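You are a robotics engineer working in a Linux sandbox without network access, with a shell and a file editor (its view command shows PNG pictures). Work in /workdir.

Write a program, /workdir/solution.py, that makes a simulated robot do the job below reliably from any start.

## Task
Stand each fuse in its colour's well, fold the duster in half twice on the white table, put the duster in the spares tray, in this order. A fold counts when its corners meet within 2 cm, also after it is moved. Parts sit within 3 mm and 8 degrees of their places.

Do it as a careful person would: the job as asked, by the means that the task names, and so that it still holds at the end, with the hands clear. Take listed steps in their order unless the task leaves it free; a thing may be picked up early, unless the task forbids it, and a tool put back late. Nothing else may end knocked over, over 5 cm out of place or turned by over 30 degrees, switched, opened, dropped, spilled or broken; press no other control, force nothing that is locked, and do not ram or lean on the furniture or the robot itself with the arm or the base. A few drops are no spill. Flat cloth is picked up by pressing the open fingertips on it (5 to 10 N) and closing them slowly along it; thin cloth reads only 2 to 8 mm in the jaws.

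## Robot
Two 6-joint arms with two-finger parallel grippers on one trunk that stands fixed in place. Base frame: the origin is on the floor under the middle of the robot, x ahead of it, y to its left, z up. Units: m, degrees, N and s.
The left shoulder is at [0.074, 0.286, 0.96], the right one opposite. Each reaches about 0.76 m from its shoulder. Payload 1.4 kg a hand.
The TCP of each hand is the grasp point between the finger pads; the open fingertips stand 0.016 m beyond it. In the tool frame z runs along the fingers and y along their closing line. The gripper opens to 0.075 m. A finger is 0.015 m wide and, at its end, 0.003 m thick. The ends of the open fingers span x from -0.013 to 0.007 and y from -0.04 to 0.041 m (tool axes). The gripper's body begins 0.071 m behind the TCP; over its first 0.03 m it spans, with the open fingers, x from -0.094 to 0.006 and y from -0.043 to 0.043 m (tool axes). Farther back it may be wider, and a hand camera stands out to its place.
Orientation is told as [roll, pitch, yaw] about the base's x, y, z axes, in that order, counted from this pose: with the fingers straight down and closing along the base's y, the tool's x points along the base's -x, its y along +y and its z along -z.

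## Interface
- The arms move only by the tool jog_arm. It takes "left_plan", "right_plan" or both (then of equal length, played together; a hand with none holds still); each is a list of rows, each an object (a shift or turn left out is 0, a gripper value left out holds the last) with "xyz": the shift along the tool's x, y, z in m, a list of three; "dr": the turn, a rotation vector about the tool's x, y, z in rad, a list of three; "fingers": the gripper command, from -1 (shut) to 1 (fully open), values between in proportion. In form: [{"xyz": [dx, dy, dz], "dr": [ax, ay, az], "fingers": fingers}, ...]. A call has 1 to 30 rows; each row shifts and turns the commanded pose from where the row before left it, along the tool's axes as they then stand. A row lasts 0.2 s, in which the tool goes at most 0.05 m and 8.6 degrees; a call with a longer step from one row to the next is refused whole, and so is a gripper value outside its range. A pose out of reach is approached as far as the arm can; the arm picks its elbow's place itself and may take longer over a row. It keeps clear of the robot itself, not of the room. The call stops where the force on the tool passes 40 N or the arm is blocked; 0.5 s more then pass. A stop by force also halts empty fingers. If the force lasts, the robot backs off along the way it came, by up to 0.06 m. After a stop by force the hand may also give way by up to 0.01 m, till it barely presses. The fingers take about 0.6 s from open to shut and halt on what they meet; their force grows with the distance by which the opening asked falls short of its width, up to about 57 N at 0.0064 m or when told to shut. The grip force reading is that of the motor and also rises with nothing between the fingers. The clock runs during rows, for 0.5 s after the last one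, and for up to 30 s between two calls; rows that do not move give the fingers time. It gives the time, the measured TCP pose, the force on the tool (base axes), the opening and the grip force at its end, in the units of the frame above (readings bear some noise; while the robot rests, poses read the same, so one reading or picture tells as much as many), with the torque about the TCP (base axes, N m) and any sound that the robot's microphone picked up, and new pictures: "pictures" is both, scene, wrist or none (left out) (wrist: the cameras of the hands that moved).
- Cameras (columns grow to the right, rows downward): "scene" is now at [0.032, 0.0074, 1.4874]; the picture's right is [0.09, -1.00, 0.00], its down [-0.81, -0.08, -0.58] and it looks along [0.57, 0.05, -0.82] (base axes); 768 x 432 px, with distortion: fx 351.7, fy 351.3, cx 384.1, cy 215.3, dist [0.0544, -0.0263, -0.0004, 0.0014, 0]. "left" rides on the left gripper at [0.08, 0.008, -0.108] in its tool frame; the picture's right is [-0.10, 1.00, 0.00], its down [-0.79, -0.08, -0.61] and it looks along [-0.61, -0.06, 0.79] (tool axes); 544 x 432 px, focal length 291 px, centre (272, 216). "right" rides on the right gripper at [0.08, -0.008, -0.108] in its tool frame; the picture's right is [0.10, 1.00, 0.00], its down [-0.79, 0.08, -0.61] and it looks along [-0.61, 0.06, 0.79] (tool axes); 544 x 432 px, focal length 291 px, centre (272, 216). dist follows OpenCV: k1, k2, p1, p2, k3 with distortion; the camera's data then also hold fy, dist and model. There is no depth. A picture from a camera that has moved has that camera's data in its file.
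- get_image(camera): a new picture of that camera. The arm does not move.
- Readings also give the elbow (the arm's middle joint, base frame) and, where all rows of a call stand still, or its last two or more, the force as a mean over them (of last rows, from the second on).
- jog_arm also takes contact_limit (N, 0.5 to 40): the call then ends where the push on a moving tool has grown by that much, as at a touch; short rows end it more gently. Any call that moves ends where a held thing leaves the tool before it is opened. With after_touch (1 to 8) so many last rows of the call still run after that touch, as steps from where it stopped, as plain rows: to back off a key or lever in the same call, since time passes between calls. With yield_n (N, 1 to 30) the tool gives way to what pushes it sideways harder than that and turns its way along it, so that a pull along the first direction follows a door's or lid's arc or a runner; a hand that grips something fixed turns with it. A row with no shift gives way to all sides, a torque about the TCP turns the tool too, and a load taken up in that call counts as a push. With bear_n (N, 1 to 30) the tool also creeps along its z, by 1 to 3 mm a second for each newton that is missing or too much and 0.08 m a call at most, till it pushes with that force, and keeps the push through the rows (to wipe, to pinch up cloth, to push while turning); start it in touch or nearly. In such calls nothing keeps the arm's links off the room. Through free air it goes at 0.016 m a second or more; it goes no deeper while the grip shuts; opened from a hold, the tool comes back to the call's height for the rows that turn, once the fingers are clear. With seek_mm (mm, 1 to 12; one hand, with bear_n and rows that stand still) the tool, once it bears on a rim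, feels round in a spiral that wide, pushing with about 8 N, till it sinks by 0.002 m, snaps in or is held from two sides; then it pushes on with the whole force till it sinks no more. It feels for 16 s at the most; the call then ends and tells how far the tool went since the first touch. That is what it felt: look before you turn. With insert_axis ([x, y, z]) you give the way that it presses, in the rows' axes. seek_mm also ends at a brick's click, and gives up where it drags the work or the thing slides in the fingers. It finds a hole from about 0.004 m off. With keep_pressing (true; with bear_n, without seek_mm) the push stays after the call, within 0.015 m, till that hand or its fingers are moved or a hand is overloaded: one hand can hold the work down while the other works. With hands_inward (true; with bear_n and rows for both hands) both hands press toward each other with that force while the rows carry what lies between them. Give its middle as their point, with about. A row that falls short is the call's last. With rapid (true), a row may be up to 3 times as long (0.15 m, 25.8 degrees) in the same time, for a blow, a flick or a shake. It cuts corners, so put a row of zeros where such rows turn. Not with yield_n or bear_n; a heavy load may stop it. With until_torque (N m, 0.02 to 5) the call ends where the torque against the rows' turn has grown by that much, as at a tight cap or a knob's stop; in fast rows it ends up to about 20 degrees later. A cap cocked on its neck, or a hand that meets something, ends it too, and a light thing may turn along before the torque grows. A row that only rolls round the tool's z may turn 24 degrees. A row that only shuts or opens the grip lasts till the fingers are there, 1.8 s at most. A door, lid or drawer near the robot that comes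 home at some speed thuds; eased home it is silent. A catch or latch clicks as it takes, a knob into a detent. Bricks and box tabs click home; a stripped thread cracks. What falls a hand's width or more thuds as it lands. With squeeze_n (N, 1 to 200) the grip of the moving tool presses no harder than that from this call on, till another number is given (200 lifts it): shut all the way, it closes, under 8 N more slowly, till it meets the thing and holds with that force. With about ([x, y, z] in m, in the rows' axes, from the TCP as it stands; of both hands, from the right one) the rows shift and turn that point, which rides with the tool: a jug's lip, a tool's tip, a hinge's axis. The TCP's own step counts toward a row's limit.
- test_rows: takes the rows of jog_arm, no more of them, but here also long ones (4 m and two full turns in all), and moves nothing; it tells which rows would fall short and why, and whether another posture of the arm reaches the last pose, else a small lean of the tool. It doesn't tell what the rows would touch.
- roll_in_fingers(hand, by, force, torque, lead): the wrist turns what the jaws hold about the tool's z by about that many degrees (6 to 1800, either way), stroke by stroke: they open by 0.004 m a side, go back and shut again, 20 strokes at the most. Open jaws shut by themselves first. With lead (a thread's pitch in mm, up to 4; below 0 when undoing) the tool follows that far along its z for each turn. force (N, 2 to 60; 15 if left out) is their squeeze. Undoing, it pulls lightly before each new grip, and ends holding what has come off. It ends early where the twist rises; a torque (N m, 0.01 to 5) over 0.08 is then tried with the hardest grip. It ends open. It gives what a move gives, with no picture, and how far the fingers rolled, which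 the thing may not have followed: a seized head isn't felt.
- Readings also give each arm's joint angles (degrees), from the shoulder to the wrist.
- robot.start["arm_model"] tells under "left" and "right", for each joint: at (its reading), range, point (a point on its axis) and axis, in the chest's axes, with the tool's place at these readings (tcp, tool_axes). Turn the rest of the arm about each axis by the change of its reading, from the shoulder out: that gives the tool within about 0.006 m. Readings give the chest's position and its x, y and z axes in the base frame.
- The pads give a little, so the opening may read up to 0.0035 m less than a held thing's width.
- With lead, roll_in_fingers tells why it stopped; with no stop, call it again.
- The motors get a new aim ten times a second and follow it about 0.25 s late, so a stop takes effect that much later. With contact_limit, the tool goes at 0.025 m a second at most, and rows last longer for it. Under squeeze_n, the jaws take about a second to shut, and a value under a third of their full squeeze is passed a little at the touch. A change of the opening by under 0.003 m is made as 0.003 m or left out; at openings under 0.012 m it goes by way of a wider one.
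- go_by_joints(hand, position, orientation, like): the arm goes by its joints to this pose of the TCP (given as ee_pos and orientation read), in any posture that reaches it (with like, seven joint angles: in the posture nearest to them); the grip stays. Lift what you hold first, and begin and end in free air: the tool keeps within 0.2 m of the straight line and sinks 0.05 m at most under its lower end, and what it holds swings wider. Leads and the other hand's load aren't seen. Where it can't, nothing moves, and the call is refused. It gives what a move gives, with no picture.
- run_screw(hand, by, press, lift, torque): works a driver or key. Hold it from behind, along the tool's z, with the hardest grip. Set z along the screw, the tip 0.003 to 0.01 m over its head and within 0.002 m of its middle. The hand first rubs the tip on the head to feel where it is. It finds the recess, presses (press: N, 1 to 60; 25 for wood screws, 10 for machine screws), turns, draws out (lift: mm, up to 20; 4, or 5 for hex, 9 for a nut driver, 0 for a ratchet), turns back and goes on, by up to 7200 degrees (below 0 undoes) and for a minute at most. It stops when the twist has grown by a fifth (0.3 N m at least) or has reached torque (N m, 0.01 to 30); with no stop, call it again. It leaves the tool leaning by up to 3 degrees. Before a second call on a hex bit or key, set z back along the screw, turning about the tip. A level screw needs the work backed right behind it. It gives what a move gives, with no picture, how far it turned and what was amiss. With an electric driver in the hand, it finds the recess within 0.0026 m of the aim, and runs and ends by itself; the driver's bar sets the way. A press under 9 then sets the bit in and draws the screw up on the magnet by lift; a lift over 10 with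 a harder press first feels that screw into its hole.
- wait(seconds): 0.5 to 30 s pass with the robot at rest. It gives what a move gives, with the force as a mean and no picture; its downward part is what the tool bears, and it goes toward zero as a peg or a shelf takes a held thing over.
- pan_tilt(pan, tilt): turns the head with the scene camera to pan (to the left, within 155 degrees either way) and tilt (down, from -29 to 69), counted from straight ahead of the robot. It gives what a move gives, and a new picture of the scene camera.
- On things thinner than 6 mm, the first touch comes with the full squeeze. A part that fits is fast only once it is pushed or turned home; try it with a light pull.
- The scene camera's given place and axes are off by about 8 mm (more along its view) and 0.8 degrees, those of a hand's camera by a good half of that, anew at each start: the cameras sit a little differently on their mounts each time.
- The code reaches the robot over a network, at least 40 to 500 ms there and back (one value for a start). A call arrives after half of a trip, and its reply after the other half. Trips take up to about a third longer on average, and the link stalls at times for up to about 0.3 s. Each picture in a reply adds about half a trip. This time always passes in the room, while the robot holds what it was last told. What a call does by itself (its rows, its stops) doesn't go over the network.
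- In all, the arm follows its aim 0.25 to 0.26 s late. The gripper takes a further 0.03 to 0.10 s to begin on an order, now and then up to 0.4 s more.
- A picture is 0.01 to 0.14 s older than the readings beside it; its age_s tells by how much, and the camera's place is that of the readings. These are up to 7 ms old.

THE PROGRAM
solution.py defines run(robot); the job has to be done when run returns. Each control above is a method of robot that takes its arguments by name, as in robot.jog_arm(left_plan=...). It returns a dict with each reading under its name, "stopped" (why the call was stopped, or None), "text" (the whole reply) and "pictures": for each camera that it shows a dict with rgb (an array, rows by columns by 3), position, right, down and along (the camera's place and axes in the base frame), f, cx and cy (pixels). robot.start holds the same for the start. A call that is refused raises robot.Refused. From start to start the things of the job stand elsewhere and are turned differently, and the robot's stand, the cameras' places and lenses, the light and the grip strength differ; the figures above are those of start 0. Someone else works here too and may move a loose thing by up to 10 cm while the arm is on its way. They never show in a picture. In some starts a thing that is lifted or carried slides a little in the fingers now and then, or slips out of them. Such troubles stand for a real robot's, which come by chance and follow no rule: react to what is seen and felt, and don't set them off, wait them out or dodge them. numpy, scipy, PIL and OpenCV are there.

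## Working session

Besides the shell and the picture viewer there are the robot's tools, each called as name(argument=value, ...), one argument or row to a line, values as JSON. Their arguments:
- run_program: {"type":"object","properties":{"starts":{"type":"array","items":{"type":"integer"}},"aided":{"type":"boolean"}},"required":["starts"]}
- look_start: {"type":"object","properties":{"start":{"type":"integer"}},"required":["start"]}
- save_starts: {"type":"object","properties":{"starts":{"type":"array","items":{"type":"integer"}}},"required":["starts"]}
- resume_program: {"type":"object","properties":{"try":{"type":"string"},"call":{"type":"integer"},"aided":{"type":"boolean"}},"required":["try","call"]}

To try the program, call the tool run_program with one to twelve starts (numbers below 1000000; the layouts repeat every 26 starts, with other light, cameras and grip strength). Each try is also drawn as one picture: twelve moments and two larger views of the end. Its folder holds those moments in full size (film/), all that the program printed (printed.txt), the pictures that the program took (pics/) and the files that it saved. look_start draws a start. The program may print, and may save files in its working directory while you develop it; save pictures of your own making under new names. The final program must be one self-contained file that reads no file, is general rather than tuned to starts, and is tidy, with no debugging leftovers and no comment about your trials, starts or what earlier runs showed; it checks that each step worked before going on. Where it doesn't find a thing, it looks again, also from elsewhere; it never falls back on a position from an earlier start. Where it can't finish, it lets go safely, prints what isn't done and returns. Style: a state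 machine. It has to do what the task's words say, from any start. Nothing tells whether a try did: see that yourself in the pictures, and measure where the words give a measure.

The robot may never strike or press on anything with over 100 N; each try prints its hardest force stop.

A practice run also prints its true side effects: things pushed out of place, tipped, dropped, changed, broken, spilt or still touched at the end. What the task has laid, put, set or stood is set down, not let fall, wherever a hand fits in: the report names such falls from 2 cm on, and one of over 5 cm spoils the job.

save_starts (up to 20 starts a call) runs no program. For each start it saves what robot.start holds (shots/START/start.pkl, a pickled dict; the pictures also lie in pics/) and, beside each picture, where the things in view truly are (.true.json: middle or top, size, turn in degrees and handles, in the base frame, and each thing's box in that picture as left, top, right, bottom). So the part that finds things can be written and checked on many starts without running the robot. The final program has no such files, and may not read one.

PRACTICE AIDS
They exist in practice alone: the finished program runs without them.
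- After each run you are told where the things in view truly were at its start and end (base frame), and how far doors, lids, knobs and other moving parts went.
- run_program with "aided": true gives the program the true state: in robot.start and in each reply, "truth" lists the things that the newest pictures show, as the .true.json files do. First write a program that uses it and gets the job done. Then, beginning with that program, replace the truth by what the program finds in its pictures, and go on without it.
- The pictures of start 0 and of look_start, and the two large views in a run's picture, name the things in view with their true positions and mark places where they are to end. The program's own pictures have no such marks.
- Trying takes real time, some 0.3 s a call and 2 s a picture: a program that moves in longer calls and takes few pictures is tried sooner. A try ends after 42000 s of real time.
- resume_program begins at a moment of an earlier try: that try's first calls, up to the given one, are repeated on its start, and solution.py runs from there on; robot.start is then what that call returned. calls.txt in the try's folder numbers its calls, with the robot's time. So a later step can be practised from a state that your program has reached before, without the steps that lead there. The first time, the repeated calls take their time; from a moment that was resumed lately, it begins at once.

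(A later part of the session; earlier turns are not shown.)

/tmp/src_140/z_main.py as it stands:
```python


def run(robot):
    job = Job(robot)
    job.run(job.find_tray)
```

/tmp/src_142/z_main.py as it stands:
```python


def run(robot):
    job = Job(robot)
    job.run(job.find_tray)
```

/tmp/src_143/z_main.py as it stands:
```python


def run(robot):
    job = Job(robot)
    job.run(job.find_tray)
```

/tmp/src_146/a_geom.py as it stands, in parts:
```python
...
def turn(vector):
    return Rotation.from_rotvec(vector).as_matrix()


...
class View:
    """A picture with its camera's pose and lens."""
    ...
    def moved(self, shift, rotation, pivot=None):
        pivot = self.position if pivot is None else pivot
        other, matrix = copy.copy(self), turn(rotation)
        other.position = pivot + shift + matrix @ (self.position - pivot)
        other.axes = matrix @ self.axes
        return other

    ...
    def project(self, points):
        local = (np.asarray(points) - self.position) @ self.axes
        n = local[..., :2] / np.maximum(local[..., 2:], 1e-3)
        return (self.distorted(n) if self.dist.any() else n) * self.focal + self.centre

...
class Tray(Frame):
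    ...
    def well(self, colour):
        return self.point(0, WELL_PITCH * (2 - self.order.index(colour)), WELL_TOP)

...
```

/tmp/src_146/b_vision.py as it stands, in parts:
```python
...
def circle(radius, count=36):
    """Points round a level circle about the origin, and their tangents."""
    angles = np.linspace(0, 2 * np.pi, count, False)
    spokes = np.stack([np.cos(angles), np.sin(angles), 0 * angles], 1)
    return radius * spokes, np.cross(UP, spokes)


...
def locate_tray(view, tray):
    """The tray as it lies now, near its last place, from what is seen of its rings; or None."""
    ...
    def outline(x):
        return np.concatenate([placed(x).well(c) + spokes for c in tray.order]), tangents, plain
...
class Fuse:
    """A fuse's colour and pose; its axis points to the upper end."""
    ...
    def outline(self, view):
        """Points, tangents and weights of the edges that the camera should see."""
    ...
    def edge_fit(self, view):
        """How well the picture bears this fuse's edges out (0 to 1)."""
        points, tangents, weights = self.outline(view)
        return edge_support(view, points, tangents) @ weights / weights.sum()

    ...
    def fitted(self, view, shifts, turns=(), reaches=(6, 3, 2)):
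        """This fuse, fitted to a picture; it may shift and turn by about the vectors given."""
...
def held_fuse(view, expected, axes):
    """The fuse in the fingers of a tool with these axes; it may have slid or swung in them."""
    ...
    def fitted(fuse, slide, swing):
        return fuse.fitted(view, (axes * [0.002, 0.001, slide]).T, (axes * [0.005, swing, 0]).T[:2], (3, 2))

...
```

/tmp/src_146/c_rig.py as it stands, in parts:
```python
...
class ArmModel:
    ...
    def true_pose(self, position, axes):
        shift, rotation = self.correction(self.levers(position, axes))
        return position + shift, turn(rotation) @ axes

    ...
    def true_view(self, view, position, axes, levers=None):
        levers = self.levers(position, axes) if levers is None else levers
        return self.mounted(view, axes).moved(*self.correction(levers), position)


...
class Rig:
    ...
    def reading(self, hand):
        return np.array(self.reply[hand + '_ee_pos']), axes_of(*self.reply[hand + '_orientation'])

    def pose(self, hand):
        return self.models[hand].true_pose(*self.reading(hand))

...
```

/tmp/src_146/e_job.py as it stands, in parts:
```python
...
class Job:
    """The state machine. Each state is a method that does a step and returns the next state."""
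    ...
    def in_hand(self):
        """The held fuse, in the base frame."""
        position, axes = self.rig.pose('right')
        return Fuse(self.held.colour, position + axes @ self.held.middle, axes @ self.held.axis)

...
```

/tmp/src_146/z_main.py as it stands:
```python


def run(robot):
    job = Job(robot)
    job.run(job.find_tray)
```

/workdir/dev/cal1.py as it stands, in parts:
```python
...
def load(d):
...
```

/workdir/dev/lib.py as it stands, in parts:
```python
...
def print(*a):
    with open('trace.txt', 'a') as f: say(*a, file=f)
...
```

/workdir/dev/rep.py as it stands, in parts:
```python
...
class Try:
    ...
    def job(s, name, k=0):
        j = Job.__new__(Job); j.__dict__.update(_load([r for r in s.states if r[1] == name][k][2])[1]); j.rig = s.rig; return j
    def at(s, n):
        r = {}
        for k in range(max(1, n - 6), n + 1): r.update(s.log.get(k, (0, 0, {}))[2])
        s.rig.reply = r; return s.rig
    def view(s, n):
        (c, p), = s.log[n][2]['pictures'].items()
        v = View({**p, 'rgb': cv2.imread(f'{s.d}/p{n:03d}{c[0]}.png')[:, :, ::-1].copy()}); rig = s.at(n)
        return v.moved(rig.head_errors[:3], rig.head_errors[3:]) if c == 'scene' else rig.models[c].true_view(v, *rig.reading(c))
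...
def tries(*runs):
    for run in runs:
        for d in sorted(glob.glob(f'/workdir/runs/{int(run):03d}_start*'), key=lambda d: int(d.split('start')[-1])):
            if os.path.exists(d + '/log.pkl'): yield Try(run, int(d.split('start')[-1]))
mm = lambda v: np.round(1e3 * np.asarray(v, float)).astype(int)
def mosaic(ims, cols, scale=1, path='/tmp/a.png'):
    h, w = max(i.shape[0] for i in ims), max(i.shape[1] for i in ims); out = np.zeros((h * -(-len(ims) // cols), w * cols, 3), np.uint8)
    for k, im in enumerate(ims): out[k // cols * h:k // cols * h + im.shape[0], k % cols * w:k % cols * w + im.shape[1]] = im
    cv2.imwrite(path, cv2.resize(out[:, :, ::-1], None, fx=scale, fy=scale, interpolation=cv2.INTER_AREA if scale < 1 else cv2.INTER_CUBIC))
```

View /workdir/runs/146_start1711/film.png

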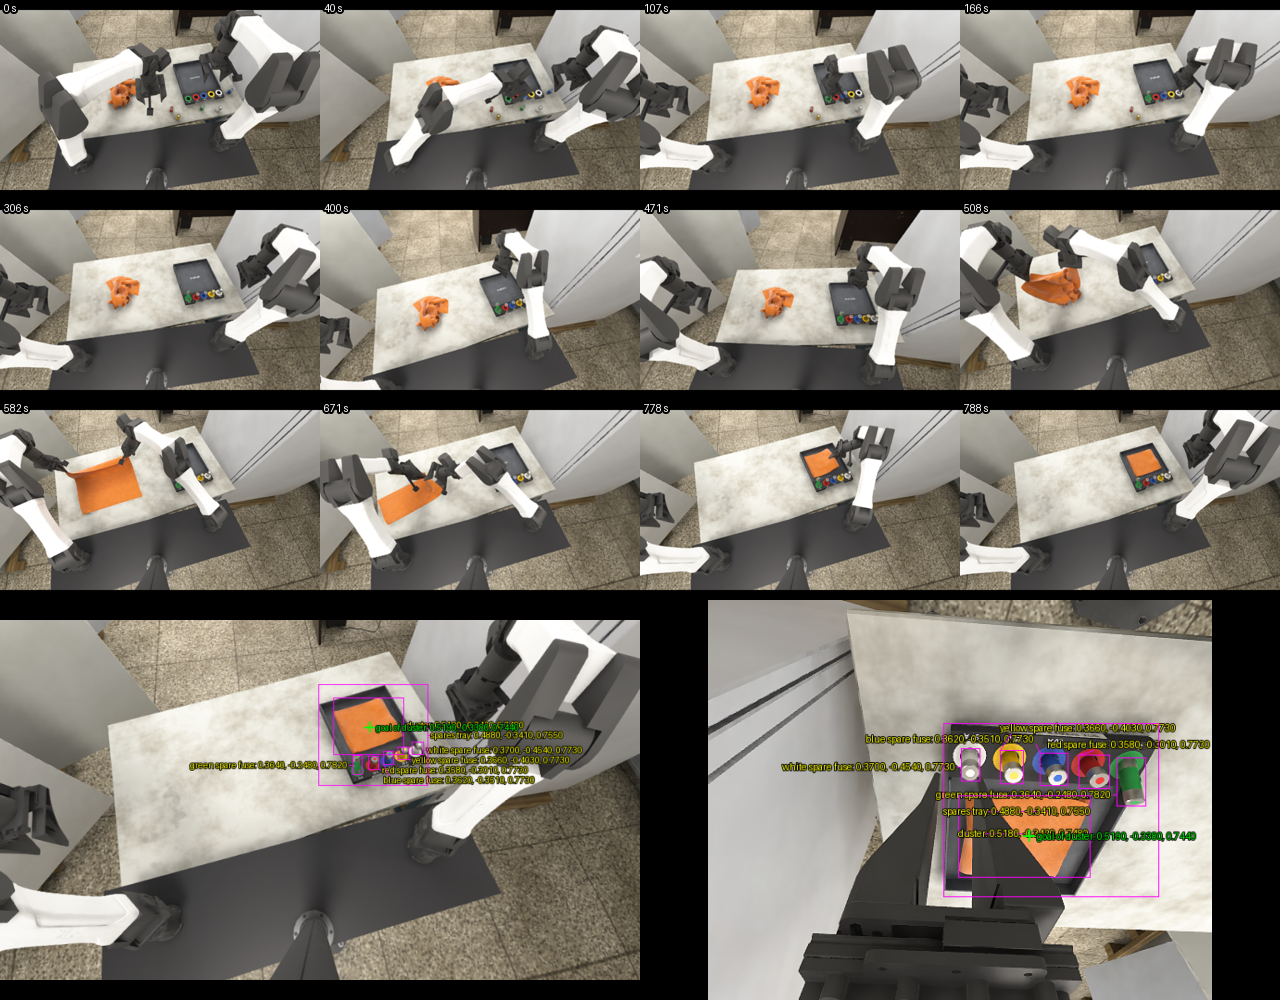

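```bash
cd /workdir && python - <<'E'
import cv2,numpy as np,glob
d='runs/146_start1711/pics/'
def g(n):
    f=glob.glob(d+f'{n:03d}_*.png')[0]; im=cv2.imread(f)
    if 'scene' in f: im=cv2.resize(im[150:258,430:566],(544,432),interpolation=cv2.INTER_CUBIC)
    cv2.putText(im,str(n),(5,25),0,0.9,(0,0,255),2); return im
ims=[g(n) for n in (64,71,79,93,95,102)]
cv2.imwrite('/tmp/a.png',np.vstack([np.hstack(ims[:3]),np.hstack(ims[3:])]))
E
sed -n 44,76p runs/146_start1711/calls.txt | tr '\n' ';'; cat src/b_vision.py
```

```text
44 74.5 s jog_arm;45 76.1 s jog_arm;46 76.9 s jog_arm;47 77.9 s jog_arm;48 79.5 s jog_arm;49 81.7 s jog_arm;50 81.8 s get_image;51 86.3 s jog_arm;52 86.4 s get_image;53 88.5 s jog_arm;54 90.7 s jog_arm;55 92.2 s jog_arm;56 95.0 s jog_arm;57 95.1 s get_image;58 97.8 s jog_arm;59 99.5 s jog_arm;60 101.3 s jog_arm;61 102.9 s jog_arm;62 104.1 s jog_arm;63 105.5 s jog_arm;64 105.6 s get_image;65 107.3 s jog_arm;66 108.9 s jog_arm;67 110.7 s jog_arm;68 112.5 s jog_arm;69 114.1 s jog_arm;70 115.3 s jog_arm;71 116.9 s jog_arm;72 117.9 s jog_arm;73 119.2 s jog_arm;74 121.7 s jog_arm;75 121.7 s get_image;76 124.0 s jog_arm;# --------------------------------------------------------------------------- colours and edges

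def colour_masks(rgb):
    """For each colour of the rings and fuses, and the duster's orange: where a picture has it."""
    hsv = cv2.cvtColor(np.float32(rgb).reshape(1, -1, 3), cv2.COLOR_RGB2HSV).reshape(np.shape(rgb))
    hue, saturation, value = hsv[..., 0], hsv[..., 1], hsv[..., 2]
    vivid = (saturation > 0.3) & (value > 45)
    return {'white': (saturation < 0.25) & (value > 105),
            'red': vivid & ((hue < 11) | (hue > 320)),
            'orange': vivid & (hue >= 11) & (hue < 37),
            'yellow': vivid & (hue >= 37) & (hue < 75),
            'green': vivid & (hue >= 90) & (hue < 180),
            'blue': vivid & (saturation > 0.42) & (hue >= 200) & (hue < 260)}


def colour_name(samples):
    """The name of the colour that most of some pixels have, if it is a ring's or fuse's."""
    masks = colour_masks(samples)
    return next((colour for colour in COLOURS if masks[colour].mean() > 0.5), None)


def edge_field(image, soft=0.025):
    """Edges as complex numbers: the length (up to 1) tells how plain, half the angle the normal."""
    logs = cv2.GaussianBlur(np.log(image.astype(np.float32) + 20), (0, 0), 0.7)
    slope = (cv2.Scharr(logs, -1, 1, 0) + 1j * cv2.Scharr(logs, -1, 0, 1)) / 32
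    field = (slope ** 2).mean(2)
    return np.dstack([field.real, field.imag]) / (np.abs(field) + soft ** 2)[..., None]


def edge_support(view, points, tangents):
    """For each point of a model's outline, how well the picture has an edge along it (-1 to 1)."""
    if view.edges is None:
        view.edges = edge_field(view.rgb)
    run = view.project(points + 1e-3 * tangents) - view.project(points)
    angle = 2 * np.arctan2(run[..., 1], run[..., 0])
    seen = view.sample(points, view.edges)
    return -(seen[..., 0] * np.cos(angle) + seen[..., 1] * np.sin(angle)) * view.shows(points)


def fit_outline(view, outline, spread, reaches=(6, 3, 2)):
    """Draw a model's outline (points, tangents and weights) onto the nearest edges in a picture.

    Gives the model's parameters, which start from zero and are held to it by their spread."""
    x, image = np.zeros(len(spread)), view.rgb.astype(np.float32)
    for reach in reaches:
        points, tangents, weights = outline(x)
        pixels = view.project(points)
        normals = (view.project(points + 1e-3 * tangents) - pixels)[:, ::-1] * [1, -1]
        normals /= np.linalg.norm(normals, axis=1, keepdims=True) + 1e-9
        steps = np.arange(-reach - 1, reach + 1.01, 0.25)
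        grid = (pixels[:, None] + steps[:, None] * normals[:, None]).astype(np.float32)
        profiles = cv2.remap(image, grid, None, cv2.INTER_CUBIC, borderMode=cv2.BORDER_REPLICATE)
        slopes = np.linalg.norm(profiles[:, 8:] - profiles[:, :-8], axis=2)
        best = (slopes * (1 - 0.5 * (steps[4:-4] / reach) ** 2)).argmax(1)
        targets = pixels + steps[4:-4][best, None] * normals
        trust = weights * view.shows(points, 3) * np.minimum(slopes.max(1) / 50, 1)

        def misfit(x):
            offsets = ((view.project(outline(x)[0]) - targets) * normals).sum(1)
            return np.concatenate([trust * offsets, x / spread])
        x = robust_fit(misfit, x, spread, scale=reach / 4, rounds=4)
    return x


def robust_fit(misfit, x, spread, scale, rounds):
    """Least squares that heeds large misfits less; the last len(x) misfits are plain priors."""
    for _ in range(rounds):
        now = misfit(x)
        slopes = np.array([misfit(x + step) - now for step in np.diag(spread) * 1e-3]).T * 1e3
        weights = (1 + (now / scale) ** 2) ** -0.5
        weights[-len(x):] = 1
        x = x - spread * np.linalg.lstsq(slopes * weights[:, None], now * weights, rcond=None)[0]
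    return x


def circle(radius, count=36):
    """Points round a level circle about the origin, and their tangents."""
    angles = np.linspace(0, 2 * np.pi, count, False)
    spokes = np.stack([np.cos(angles), np.sin(angles), 0 * angles], 1)
    return radius * spokes, np.cross(UP, spokes)


# -------------------------------------------------------------------------------------- the tray

def find_rings(view, tray=None):
    """The empty wells' rings that are wholly in view: {colour: pixels of the outer edge}.

    A rough place of the tray tells how large they have to look."""
    zoom = 3
    value, chroma = (cv2.resize(image, None, fx=zoom, fy=zoom, interpolation=cv2.INTER_CUBIC)
                     for image in (view.rgb.max(2), np.ptp(view.rgb, axis=2)))
    masks = [value > level for level in (125, 150, 105, 175, 85, 205)]
    found = {}
    for mask in masks + [chroma > level for level in (70, 100, 45)]:
        outlines, tree = cv2.findContours(mask.astype(np.uint8), cv2.RETR_CCOMP, cv2.CHAIN_APPROX_NONE)
        for hole, (_, _, _, parent) in zip(outlines, tree[0] if outlines else ()):
            if parent < 0 or len(hole) < 25:
                continue
            rim = outlines[parent]
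            if not 0.12 < cv2.contourArea(hole) / cv2.contourArea(rim) < 0.48:
                continue
            (middle, size, _), hole_middle = cv2.fitEllipse(rim), cv2.fitEllipse(hole)[0]
            roundness = np.pi * size[0] * size[1] / 4 / cv2.contourArea(rim)
            if (abs(roundness - 1) > 0.008 + 0.8 / size[0]
                    or np.hypot(*np.subtract(middle, hole_middle)) > 0.12 * size[0]):
                continue
            rim = (rim[np.linspace(0, len(rim), 20, False).astype(int), 0] - 1) / zoom
            width = tray and np.ptp(view.on_level(rim, tray.origin[2]), axis=0)[:2]
            if tray and np.abs(width / (2 * RING_RADIUS) - 1).max() > 0.4:
                continue
            band = np.round(rim + 0.22 * (rim.mean(0) - rim)).astype(int)
            colour = colour_name(view.rgb[band[:, 1], band[:, 0]])
            if colour and value[int(middle[1]), int(middle[0])] < 75:
                found.setdefault(colour, rim)
    return found


def tray_from_rings(view, rings):
    """A first placing of the tray from a view of three or more of its rings, or None."""
    rays = {c: view.on_level(rim.mean(0), view.position[2] - 1) - view.position
            for c, rim in rings.items()}
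    order = sorted(rays, key=lambda c: -rays[c][1])
    if len(order) < 3:
        return None
    row = np.array([rays[c] for c in order])
    steps = np.linalg.norm(np.diff(row, axis=0), axis=1)
    places = np.cumsum([0, *np.round(steps / steps.min())])
    step, first = np.polyfit(places, row, 1)
    if places[-1] > 4 or np.abs(first + places[:, None] * step - row).max() > 0.15 * steps.min():
        return None
    middle = (first + step * places[-1] / 2) * WELL_PITCH / np.linalg.norm(step)
    return Tray(view.position + middle, heading(step) + 90, order)


def ring_misfit(view, rings, tray):
    """How far, in pixels, the edges seen lie from the rings of this tray."""
    misfit = [np.zeros(0)]
    for colour, rim in rings.items():
        well = tray.well(colour)
        points = view.on_level(rim, well[2]) - well
        spokes = points - points.mean(0)
        radii = (points * spokes).sum(1) / np.linalg.norm(spokes, axis=1)
        misfit.append((radii - RING_RADIUS) * view.focal[0] / np.linalg.norm(well - view.position))
    return np.concatenate(misfit)


def locate_tray(view, tray):
    """The tray as it lies now, near its last place, from what is seen of its rings; or None."""
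    plan = Plan(tray.origin, 0.26, 0.002)
    masks, seen = colour_masks(view.sample(plan.points)), view.shows(plan.points)
    radii = np.hypot(*np.mgrid[-14:15, -14:15]) * plan.cell
    band = (radii > WELL_RADIUS) & (radii < RING_RADIUS)
    beyond = (radii > RING_RADIUS + 0.001) & (radii < RING_RADIUS + 0.005)
    kernel = np.float32(band / band.sum() - 1.3 * beyond / beyond.sum())
    rings = {c: np.maximum(cv2.filter2D(np.float32(masks[c] & seen), -1, kernel), 0)
             for c in tray.order}
    best, found = 0.8, None
    for change in sorted(range(-30, 31, 2), key=abs):
        turned, score = Tray(tray.origin, tray.yaw + change, tray.order), 0
        for colour, ring in rings.items():
            dx, dy = (turned.well(colour) - tray.origin)[:2] / plan.cell
            score = score + cv2.warpAffine(ring, np.array([[1, 0, -dx], [0, 1, -dy]]), ring.shape)
        if score.max() > best + 0.01:
            best, row_column = score.max(), np.unravel_index(score.argmax(), score.shape)
            found = Tray(plan.point(row_column[::-1]), turned.yaw, tray.order)
    if found is None:
        return None
    spokes, tangents = circle(RING_RADIUS)
    tangents = np.tile(tangents, (len(tray.order), 1))
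    plain = np.concatenate([colour_masks(view.sample(found.well(c) + 0.8 * spokes))[c]
                            & ~colour_masks(view.sample(found.well(c) + 1.2 * spokes))[c]
                            for c in tray.order])

    def placed(x):
        return Tray(found.origin + [x[0], x[1], 0], found.yaw + x[2], tray.order)

    def outline(x):
        return np.concatenate([placed(x).well(c) + spokes for c in tray.order]), tangents, plain
    return placed(fit_outline(view, outline, np.array([0.005, 0.005, 2.0]), (4, 2)))


def fingertip_pixels(rgb, expected):
    """The pixels of the two dark fingertips against a light ground, or None."""
    value, zoom, tips = rgb.max(2).astype(np.float32), 4, []
    for left, top in np.round(expected).astype(int) - 30:
        patch = cv2.resize(value[top:top + 75, left:left + 60], None, fx=zoom, fy=zoom,
                           interpolation=cv2.INTER_CUBIC)
        dark, light = np.percentile(patch, [3, 70])
        labels = ndimage.label(patch < (dark + light) / 2)[0]
        if light < 1.5 * dark or not labels[-1].any():
            return None
        rows, columns = np.nonzero(labels == np.bincount(labels[-1][labels[-1] > 0]).argmax())
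        end = columns[rows < rows.min() + 2 * zoom]
        if rows.min() == 0 or np.ptp(end) > 12 * zoom:
            return None
        tips.append([left + (end.mean() - 1.5) / zoom, top + (rows.min() - 2) / zoom])
    return np.array(tips)


# ------------------------------------------------------------------------------------- the fuses

class Fuse:
    """A fuse's colour and pose; its axis points to the upper end."""

    def __init__(self, colour, middle, axis=UP, hidden_below=0.0):
        self.colour, self.middle, self.axis = colour, np.asarray(middle, float), unit(axis)
        self.hidden_below, self.lies = hidden_below, abs(self.axis[2]) < 0.1
        self.top = self.middle + FUSE_LENGTH / 2 * self.axis
        self.foot = self.middle - FUSE_LENGTH / 2 * self.axis

    def spokes(self, view, angles):
        """Unit vectors across the axis, counted from the side that faces the camera."""
        sight = view.position - self.middle
        facing = unit(sight - self.axis * (sight @ self.axis))
        return np.outer(np.cos(angles), facing) + np.outer(np.sin(angles), np.cross(self.axis, facing))

    def outline(self, view):
        """Points, tangents and weights of the edges that the camera should see."""
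        sight = view.position - self.middle
        across = np.linalg.norm(np.cross(sight, self.axis))
        limb = np.arccos(min(FUSE_RADIUS / max(across, 1e-6), 1))
        end, rim = FUSE_LENGTH / 2, FUSE_LENGTH / 2 - FUSE_CAP
        front, whole = np.linspace(-limb, limb, 13)[1:-1], np.linspace(0, 2 * np.pi, 20, False)
        face = min(abs(unit(sight) @ self.axis) * 2, 1)
        flank = min(across / np.linalg.norm(sight) * 2.5, 1)
        near = np.sign(sight @ self.axis)
        parts = []
        for along, radius, angles, weight in (
                (near * (end - FUSE_BEVEL), FUSE_RADIUS - FUSE_BEVEL, whole, face),
                (near * end, FUSE_DOT, whole[::2], face), (near * rim, FUSE_RADIUS, front, flank),
                (-near * rim, FUSE_BODY, front, flank),
                (-near * (end - FUSE_BEVEL), FUSE_RADIUS - FUSE_BEVEL, front, 0.5 * flank)):
            spokes = self.spokes(view, angles)
            parts.append((self.middle + along * self.axis + radius * spokes,
                          np.cross(self.axis, spokes), np.full(len(angles), weight)))
        line = self.middle + np.outer(np.linspace(-0.9 * end, 0.9 * end, 12), self.axis)
        for spoke in self.spokes(view, [-limb, limb]):
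            parts.append((line + FUSE_BODY * spoke, np.tile(self.axis, (12, 1)), np.full(12, flank)))
        points, tangents, weights = (np.concatenate(part) for part in zip(*parts))
        return points, tangents, weights * (points[:, 2] > self.hidden_below)

    def edge_fit(self, view):
        """How well the picture bears this fuse's edges out (0 to 1)."""
        points, tangents, weights = self.outline(view)
        return edge_support(view, points, tangents) @ weights / weights.sum()

    def support(self, view):
        """How well the picture bears this fuse out (0 to 1), in its edges and its colour."""
        along = np.linspace(-0.7, 0.7, 5)[:, None, None] * (FUSE_LENGTH / 2 - FUSE_CAP) * self.axis
        body = self.middle + along + FUSE_RADIUS * self.spokes(view, [-0.5, 0, 0.5])
        share = colour_masks(view.sample(body[body[..., 2] > self.hidden_below]))[self.colour].mean()
        sight = unit(view.position - self.middle)
        if abs(sight @ self.axis) > 0.7:
            dot = self.top + circle(0.5 * FUSE_DOT, 6)[0]
            share = max(share, colour_masks(view.sample(dot))[self.colour].mean() - 0.2)
        return self.edge_fit(view) * min(1, share / 0.6)

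    def fitted(self, view, shifts, turns=(), reaches=(6, 3, 2)):
        """This fuse, fitted to a picture; it may shift and turn by about the vectors given."""
        def placed(x):
            return Fuse(self.colour, self.middle + x[:len(shifts)] @ np.array(shifts),
                        turn(x[len(shifts):] @ np.reshape(turns, (-1, 3))) @ self.axis,
                        self.hidden_below)
        return placed(fit_outline(view, lambda x: placed(x).outline(view),
                                  np.ones(len(shifts) + len(turns)), reaches))


def peaks(score, least):
    """The rows and columns of a score's peaks, the highest first."""
    cells = np.argwhere((score == ndimage.maximum_filter(score, 15)) & (score > least))
    return sorted(cells, key=lambda cell: -score[tuple(cell)])


def standing_fuses(view, middle, half):
    """The upright fuses whose tops lie round about middle, the plainest first: (support, fuse)."""
    plan = Plan(middle, half, 0.001)
    field = edge_field(view.sample(plan.points)) * view.shows(plan.points)[..., None]
    reach = np.arange(-14, 15)
    offsets = reach[None] + 1j * reach[:, None]
    score = 0
    for radius, weight in ((FUSE_RADIUS, 0.65), (FUSE_DOT, 0.35)):
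        band = np.exp(-0.5 * (np.abs(offsets) - radius / plan.cell) ** 2 / 0.7 ** 2)
        kernel = weight * band / band.sum() * np.exp(2j * np.angle(offsets))
        score = score + sum(cv2.filter2D(field[..., k], -1, part.astype(np.float32))
                            for k, part in enumerate((kernel.real, kernel.imag)))
    found = []
    for row, column in peaks(score, 0.28)[:25]:
        top = plan.point([column, row])
        colour = colour_name(view.sample(top + circle(0.5 * FUSE_DOT, 8)[0]))
        cap = np.median(view.sample(top + circle(0.72 * FUSE_RADIUS, 12)[0]), 0)
        if colour and np.ptp(cap) < 0.3 * cap.max() and cap.max() > 70:
            fuse = Fuse(colour, top - FUSE_LENGTH / 2 * UP)
            fuse = fuse.fitted(view, 0.002 * np.eye(3)[:2], reaches=(2,))
            found.append((min(fuse.support(view), 1.3 * score[row, column]), fuse))
    return sorted(found, key=lambda f: -f[0])


def lying_fuses(view, middle, half):
    """The fuses whose axes lie level round about middle, the plainest first: (support, fuse)."""
    plan = Plan(middle, half, 0.0015)
    field = edge_field(view.sample(plan.points)) * view.shows(plan.points)[..., None]
    patch, bearings, scores = Plan(np.zeros(3), 0.033, plan.cell), range(0, 180, 6), []
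    for bearing in bearings:
        ahead, aside = Frame(np.zeros(3), bearing).local(patch.points)
        flanks = [np.exp(-0.5 * ((aside - side * 1.07 * FUSE_RADIUS) / plan.cell) ** 2)
                  * (np.abs(ahead) < FUSE_LENGTH / 2) for side in (-1, 1)]
        along = np.float32(-field @ toward(2 * bearing)[:2])
        scores.append(np.minimum(*[cv2.filter2D(along, -1, band / band.sum()) for band in flanks]))
    found, best = [], np.argmax(scores, 0)
    for row, column in peaks(np.max(scores, 0), 0.2)[:20]:
        centre, axis = plan.point([column, row]), toward(bearings[best[row, column]])
        colour = colour_name(view.sample(centre + circle(0.4 * FUSE_RADIUS, 8)[0]))
        if colour:
            fuse = max((Fuse(colour, centre + 0.002 * slide * axis, axis) for slide in range(-6, 7)),
                       key=lambda fuse: fuse.support(view))
            fuse = fuse.fitted(view, 0.002 * np.eye(3)[:2], [0.05 * UP], (3, 2))
            patch = fuse.middle + 0.009 * UP + circle(0.004, 8)[0]
            body, *caps = [view.sample(patch + along * fuse.axis).mean(0)
                           for along in (0, -0.022, 0.022)]
            if all(np.ptp(cap) < 0.3 * cap.max() and (colour != 'white' or cap.sum() < 0.92 * body.sum())
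                   for cap in caps):
                found.append((0.8 * fuse.support(view), fuse))
    return sorted(found, key=lambda f: -f[0])


def held_fuse(view, expected, axes):
    """The fuse in the fingers of a tool with these axes; it may have slid or swung in them."""
    def guesses(slides, swings):
        return sorted((Fuse(expected.colour, expected.middle + slide * expected.axis + aside * axes[:, 0],
                            turn(swing * axes[:, 1]) @ expected.axis)
                       for slide in slides for swing in swings for aside in np.arange(-8, 9) * 0.001),
                      key=lambda fuse: -fuse.edge_fit(view))

    def fitted(fuse, slide, swing):
        return fuse.fitted(view, (axes * [0.002, 0.001, slide]).T, (axes * [0.005, swing, 0]).T[:2], (3, 2))

    firm = fitted(guesses([0], [0])[0], 0.0003, 0.006)
    if firm.edge_fit(view) > 0.6:
        return firm
    slid = [fitted(fuse, 0.001, 0.02)
            for fuse in guesses(np.arange(-0.027, 0.007, 0.003), np.arange(-0.24, 0.25, 0.08))[:4]]
    return max([firm] + slid, key=lambda fuse: fuse.edge_fit(view) + 0.1 * (fuse is firm))
```

View /tmp/a.png

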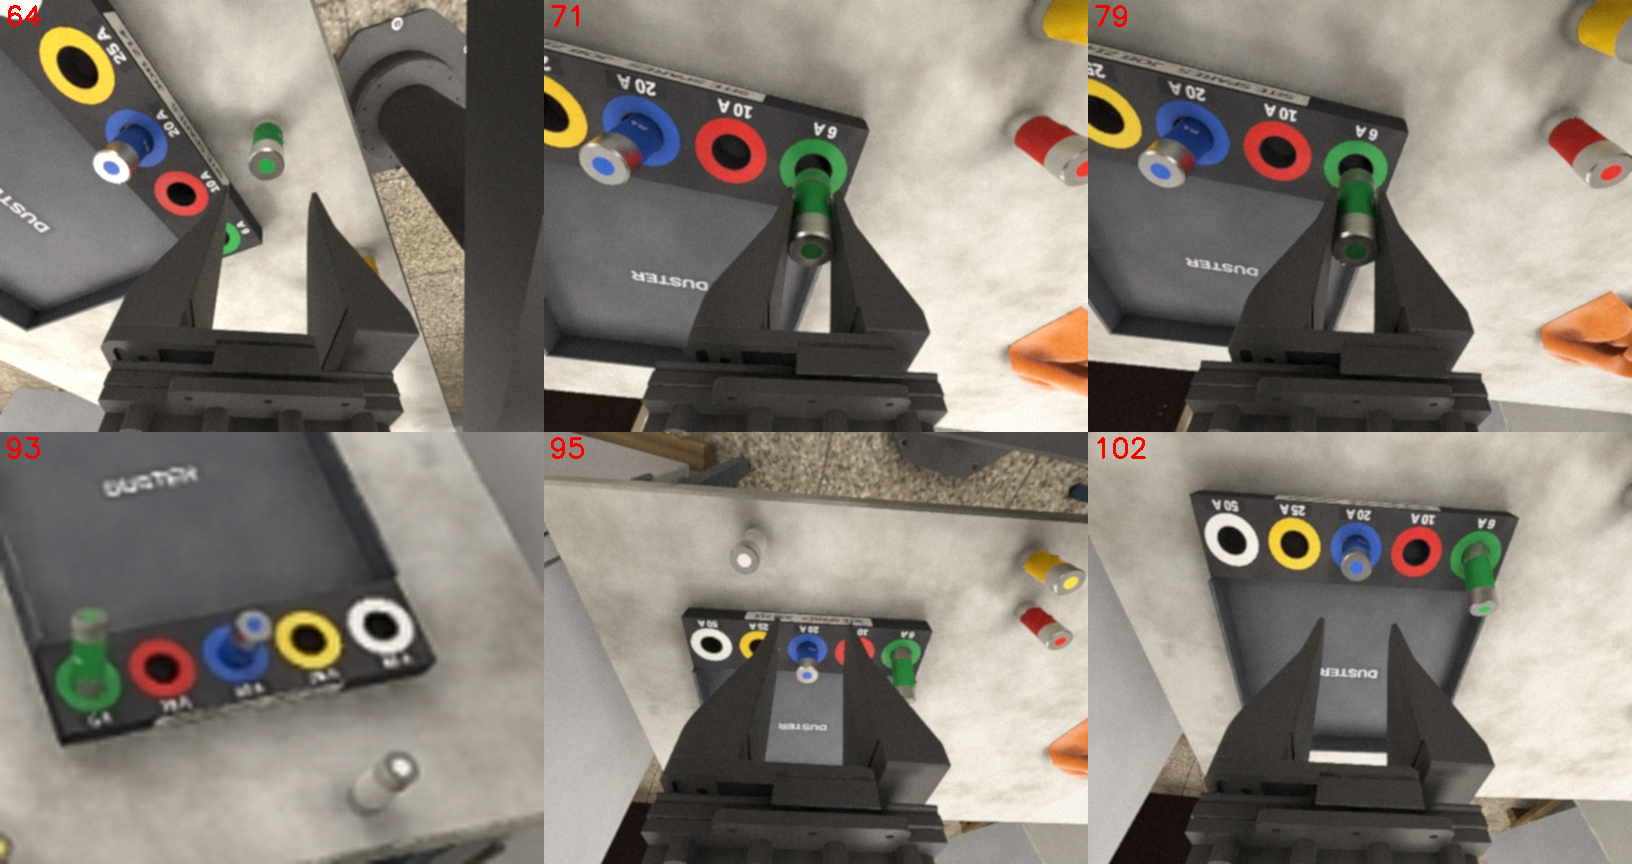

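```bash
cd /workdir && cat > dev/w5.py <<'E'
def choose_fuse(self, old=Job.choose_fuse): return old(self) if not self.tries['pick up the green fuse'] else None
Job.choose_fuse = choose_fuse
E
python dev/build.py extra=w5 stop=choose_places
```

```text
2155 lines
```

run_program(
  starts=[1711],
  aided=true,
)

```text
start 1711: the program ran to its end; ended at 104 s after 63 calls; force stops 0; side effects: none; picture: runs/147_start1711/film.png
truly, at the start (base frame, m): green spare fuse middle [0.276, -0.317, 0.769], turned -78.0 degrees; red spare fuse middle [0.289, -0.129, 0.769], turned -100.0 degrees; blue spare fuse middle [0.366, -0.522, 0.769], turned -104.0 degrees; yellow spare fuse middle [0.236, -0.159, 0.769], turned -85.0 degrees; white spare fuse middle [0.256, -0.412, 0.769], turned -71.0 degrees; duster middle [0.447, 0.17, 0.762], its own corners [[0.39, 0.258, 0.741], [0.367, 0.13, 0.768], [0.424, 0.069, 0.741], [0.558, 0.284, 0.741]], 29% lying open; white table top [0.497, -0.039, 0.74], turned -85.0 degrees; spares tray top [0.519, -0.338, 0.744], turned -85.0 degrees; spares tray middle [0.488, -0.341, 0.755], turned -85.0 degrees
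truly, at the end (base frame, m): green spare fuse middle [0.352, -0.249, 0.773], turned -130.0 degrees; red spare fuse middle [0.289, -0.129, 0.769], turned -100.0 degrees; blue spare fuse middle [0.362, -0.352, 0.773], turned -106.0 degrees; yellow spare fuse middle [0.236, -0.159, 0.769], turned -85.0 degrees; white spare fuse middle [0.256, -0.412, 0.769], turned -71.0 degrees; duster middle [0.447, 0.17, 0.762], its own corners [[0.39, 0.258, 0.741], [0.367, 0.13, 0.768], [0.424, 0.069, 0.741], [0.558, 0.284, 0.741]], 29% lying open; white table top [0.497, -0.039, 0.74], turned -85.0 degrees; spares tray top [0.519, -0.338, 0.744], turned -85.0 degrees; spares tray middle [0.488, -0.341, 0.755], turned -85.0 degrees
Not done: stand the fuses in their wells; fold the duster twice; put the duster in the tray
```

```bash
cd /workdir; R=$(ls runs | tail -1 | cut -c1-3); grep -v "pic \|TRUTH" runs/${R}_start1711/trace.txt | cut -c1-170 | tail -60; cat runs/146_start1711/pics/079_right.json | tr -d ' \n' | cut -c1-700
```

```text
#0 t=0 find_tray
#3 t=5 calibrate
calibrated 1.437 (5, 3, 3, 2, 5, 5, 5, 5, 5, 5) [0.343 -0.3531 0.7699] 1.895
#30 t=50 survey_fuses
  fuses 
survey set() {red: [0.2798 -0.1302 0.7767], white: [0.2364 -0.4088 0.7767], green: [0.2589 -0.3151 0.7767], blue: [0.3402 -0.5214 0.7767], yellow: [0.2261 -0.1575 0.7767]
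#31 t=50 choose_fuse
#31 t=50 approach_fuse
  fuses 
fuse blue [0.3454 -0.5243 0.7767] moved 0.005944
#33 t=54 grasp_fuse
   arrive {right: [-4.036 3.0188 -7.2854]} ([-0.6 -0.7 -0.2])
   arrive {right: [2.0956 -1.2285 1.761]} ([0.2 0 0.1])
   arrive {right: [0.0517 -0.1025 0.3077]} ([0.1 -0.1 -0.1])
grasped [-0.0056 -0.0025 -0.02] 0.0212
#38 t=64 carry_fuse
#39 t=68 aim_fuse
in hand 0.6001 [-0.0013 0 0.0001] [0.1545 -0.077 0.0008]
tray moved 0.003463
#40 t=68 insert_fuse
   arrive {right: [-0.4155 0.9005 0.7146]} ([-0.2 -0.2 -0.1])
   arrive {right: [-0.8656 0.8185 -2.132]} ([-0.2 0 -0.2])
   arrive {right: [-0.4001 -0.114 -0.0775]} ([0.5 -0 0.4])
  lowered [0.2442 0.4838 -1.6526] (-0.2, -0.5, 2)
#45 t=76 withdraw
#47 t=78 survey_fuses
  fuses 
survey {'blue'} {red: [0.2799 -0.1302 0.7767], white: [0.2365 -0.4088 0.7767], green: [0.2589 -0.3146 0.7767], yellow: [0.2262 -0.1575 0.7767]}
#49 t=80 choose_fuse
#49 t=80 approach_fuse
  fuses 
fuse green [0.2593 -0.3184 0.7767] moved 0.003848
#51 t=85 grasp_fuse
   arrive {right: [-1.2096 0.262 -0.8524]} ([-0 -0.2 -0.5])
grasped [-0.0052 -0.0007 -0.0175] 0.0212
#54 t=90 carry_fuse
#55 t=93 aim_fuse
in hand 0.5077 [0.0008 0.0002 0.0001] [0.1147 -0.1801 0.0005]
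tray moved 0.001412
#56 t=93 insert_fuse
   arrive {right: [0.2891 -0.3993 -0.7225]} ([0.3 -0.3 0.2])
  lowered [-0.5473 0.0348 -0.1317] (-0.3, -0.1, 2.3)
#59 t=98 withdraw
#61 t=100 survey_fuses
  fuses 
survey {'blue', 'green'} {red: [0.2799 -0.1302 0.7767], white: [0.2366 -0.4087 0.7767], yellow: [0.2262 -0.1576 0.7767]}
#63 t=103 choose_fuse
{"position":[0.2521,-0.2776,0.9229],"right":[-0.3477,0.937,-0.0332],"down":[0.6553,0.2683,0.7062],"along":[0.6707,0.2238,-0.7073],"f":290.6,"cx":272.0,"cy":216.0,"age_s":0.021}
```

```bash
cd /workdir && cat > dev/fin.py <<'E'
exec(open('/workdir/dev/rep.py').read())
import json
def final_view(T, run, n):
    """A picture of a final run, under the calibration of the dev try T; gives view and tool pose."""
    f=glob.glob(f'/workdir/runs/{run}_start{T.start}/pics/{n:03d}_*.png')[0]; cam=f[:-4].split('_')[-1]
    j=json.load(open(f[:-4]+'.json')); j.setdefault('f',j.get('fx')); v=View({**j,'rgb':cv2.imread(f)[:,:,::-1].copy()})
    if cam=='scene': return v.moved(T.rig.head_errors[:3],T.rig.head_errors[3:]),None
    k=next(k for k in T.log if cam in (T.log[k][2].get('pictures') or {})); p=T.log[k][2]['pictures'][cam]; pos,ax=T.at(k).reading(cam)
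    A=lambda p: np.array([p['right'],p['down'],p['along']]).T
    R=Rotation.from_matrix(A(j)@A(p).T@ax).as_matrix(); P=np.array(j['position'])-R@((np.array(p['position'])-pos)@ax)
    m=T.rig.models[cam]; return m.true_view(v,P,R), m.true_pose(P,R)
def draw(v,fuses,centre,z=4,h=60):
    c=v.project(centre).astype(int); im=cv2.getRectSubPix(v.rgb,(2*h+1,2*h+1),(float(c[0]),float(c[1]))); im=cv2.resize(im,None,fx=z,fy=z,interpolation=cv2.INTER_CUBIC)
    for f,col in fuses:
        pts,_,w=f.outline(v)
        for p in (v.project(pts[w>0])-c+h+0.5)*z-0.5: cv2.circle(im,tuple(int(round(x)) for x in p),1,col,-1)
    return im
E
cat > dev/f66.py <<'E'
exec(open('/workdir/dev/fin.py').read())
T=Try(147,1711); J=T.job('aim_fuse',-1); held=J.held; ims=[]
print('grasp z',J.grasp[1][:,2])
for n in (71,79):
    v,(P,R)=final_view(T,146,n); exp=Fuse('green',P+R@held.middle,R@held.axis); seen=held_fuse(v,exp,R)
    G=sorted((Fuse('green',exp.middle+s*exp.axis+a*R[:,0],turn(w*R[:,1])@exp.axis) for s in np.arange(-0.015,0.02,0.002) for w in np.arange(-0.6,0.61,0.06) for a in np.arange(-12,13)*0.001),key=lambda f:-f.edge_fit(v))[:8]
    G=[g.fitted(v,(R*[0.002,0.001,0.001]).T,(R*[0.005,0.02,0]).T[:2],(3,2)) for g in G]; G.sort(key=lambda f:-f.edge_fit(v))
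    for nm,f in [('exp',exp),('seen',seen)]+[('wide',g) for g in G]: print(n,nm,round(f.edge_fit(v),3),'mid',mm((f.middle-exp.middle)@R),'foot',mm((f.foot-exp.foot)@R),np.degrees(np.cross(exp.axis,f.axis)@R).round(1))
    print('tool z',R[:,2],'foot-well',mm(seen.foot-locate_tray(v,J.tray).well('green')))
    ims+=[draw(v,[],exp.middle),draw(v,[(seen,(255,0,0))],exp.middle),draw(v,[(G[0],(255,255,0))],exp.middle)]
    held=Fuse('green',(seen.middle-P)@R,seen.axis@R)
v=T.view(56); J.rig=T.at(56); ims.append(draw(v,[],J.in_hand().middle)); ims.append(draw(v,[(J.in_hand(),(255,0,0))],J.in_hand().middle))
mosaic(ims,3,0.9)
E
python dev/f66.py
```

```text
grasp z [ 0.  0. -1.]
71 exp 0.319 mid [0 0 0] foot [0 0 0] [0. 0. 0.]
71 seen 0.56 mid [-2  0  0] foot [-2  0  0] [ 0.1 -0.   0. ]
71 wide 0.649 mid [-6  0  5] foot [-4  0  5] [0.  3.1 0. ]
71 wide 0.648 mid [-6  0  5] foot [-4  0  5] [0.  3.1 0. ]
71 wide 0.645 mid [-7  0  6] foot [-5  0  6] [0.  3.6 0. ]
71 wide 0.624 mid [-5  0  3] foot [-3  0  3] [0.  2.6 0. ]
71 wide 0.607 mid [-2  0 -1] foot [-3  0 -1] [ 0.1 -1.9  0. ]
71 wide 0.604 mid [-4  0  3] foot [-4  0  3] [0.1 1.  0. ]
71 wide 0.601 mid [-4  0  2] foot [-3  0  2] [0.  0.7 0. ]
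71 wide 0.577 mid [-3  0  1] foot [-3  0  1] [0.1 0.3 0. ]
tool z [-0.0032 -0.0016 -1.    ] foot-well [ 3  0 10]
79 exp 0.556 mid [0 0 0] foot [0 0 0] [0. 0. 0.]
79 seen 0.553 mid [0 0 0] foot [0 0 0] [-0. -0. -0.]
79 wide 0.65 mid [-5  0  6] foot [-3  0  6] [0.  3.5 0. ]
79 wide 0.649 mid [-4  0  5] foot [-2  0  5] [0.  2.9 0. ]
79 wide 0.649 mid [-3  0  5] foot [-2  0  5] [0. 3. 0.]
79 wide 0.645 mid [-3  0  4] foot [-3  0  4] [0.  1.5 0. ]
79 wide 0.631 mid [-3  0  3] foot [-1  0  3] [0.  2.6 0. ]
79 wide 0.616 mid [-3  0  4] foot [-3  0  4] [-0.   1.1  0. ]
79 wide 0.608 mid [-2  0  3] foot [-2  0  3] [-0.   0.9  0. ]
79 wide 0.598 mid [-2  0  3] foot [-2  0  3] [-0.   0.7  0. ]
tool z [ 0.0737  0.0151 -0.9972] foot-well [-3  0 19]
```

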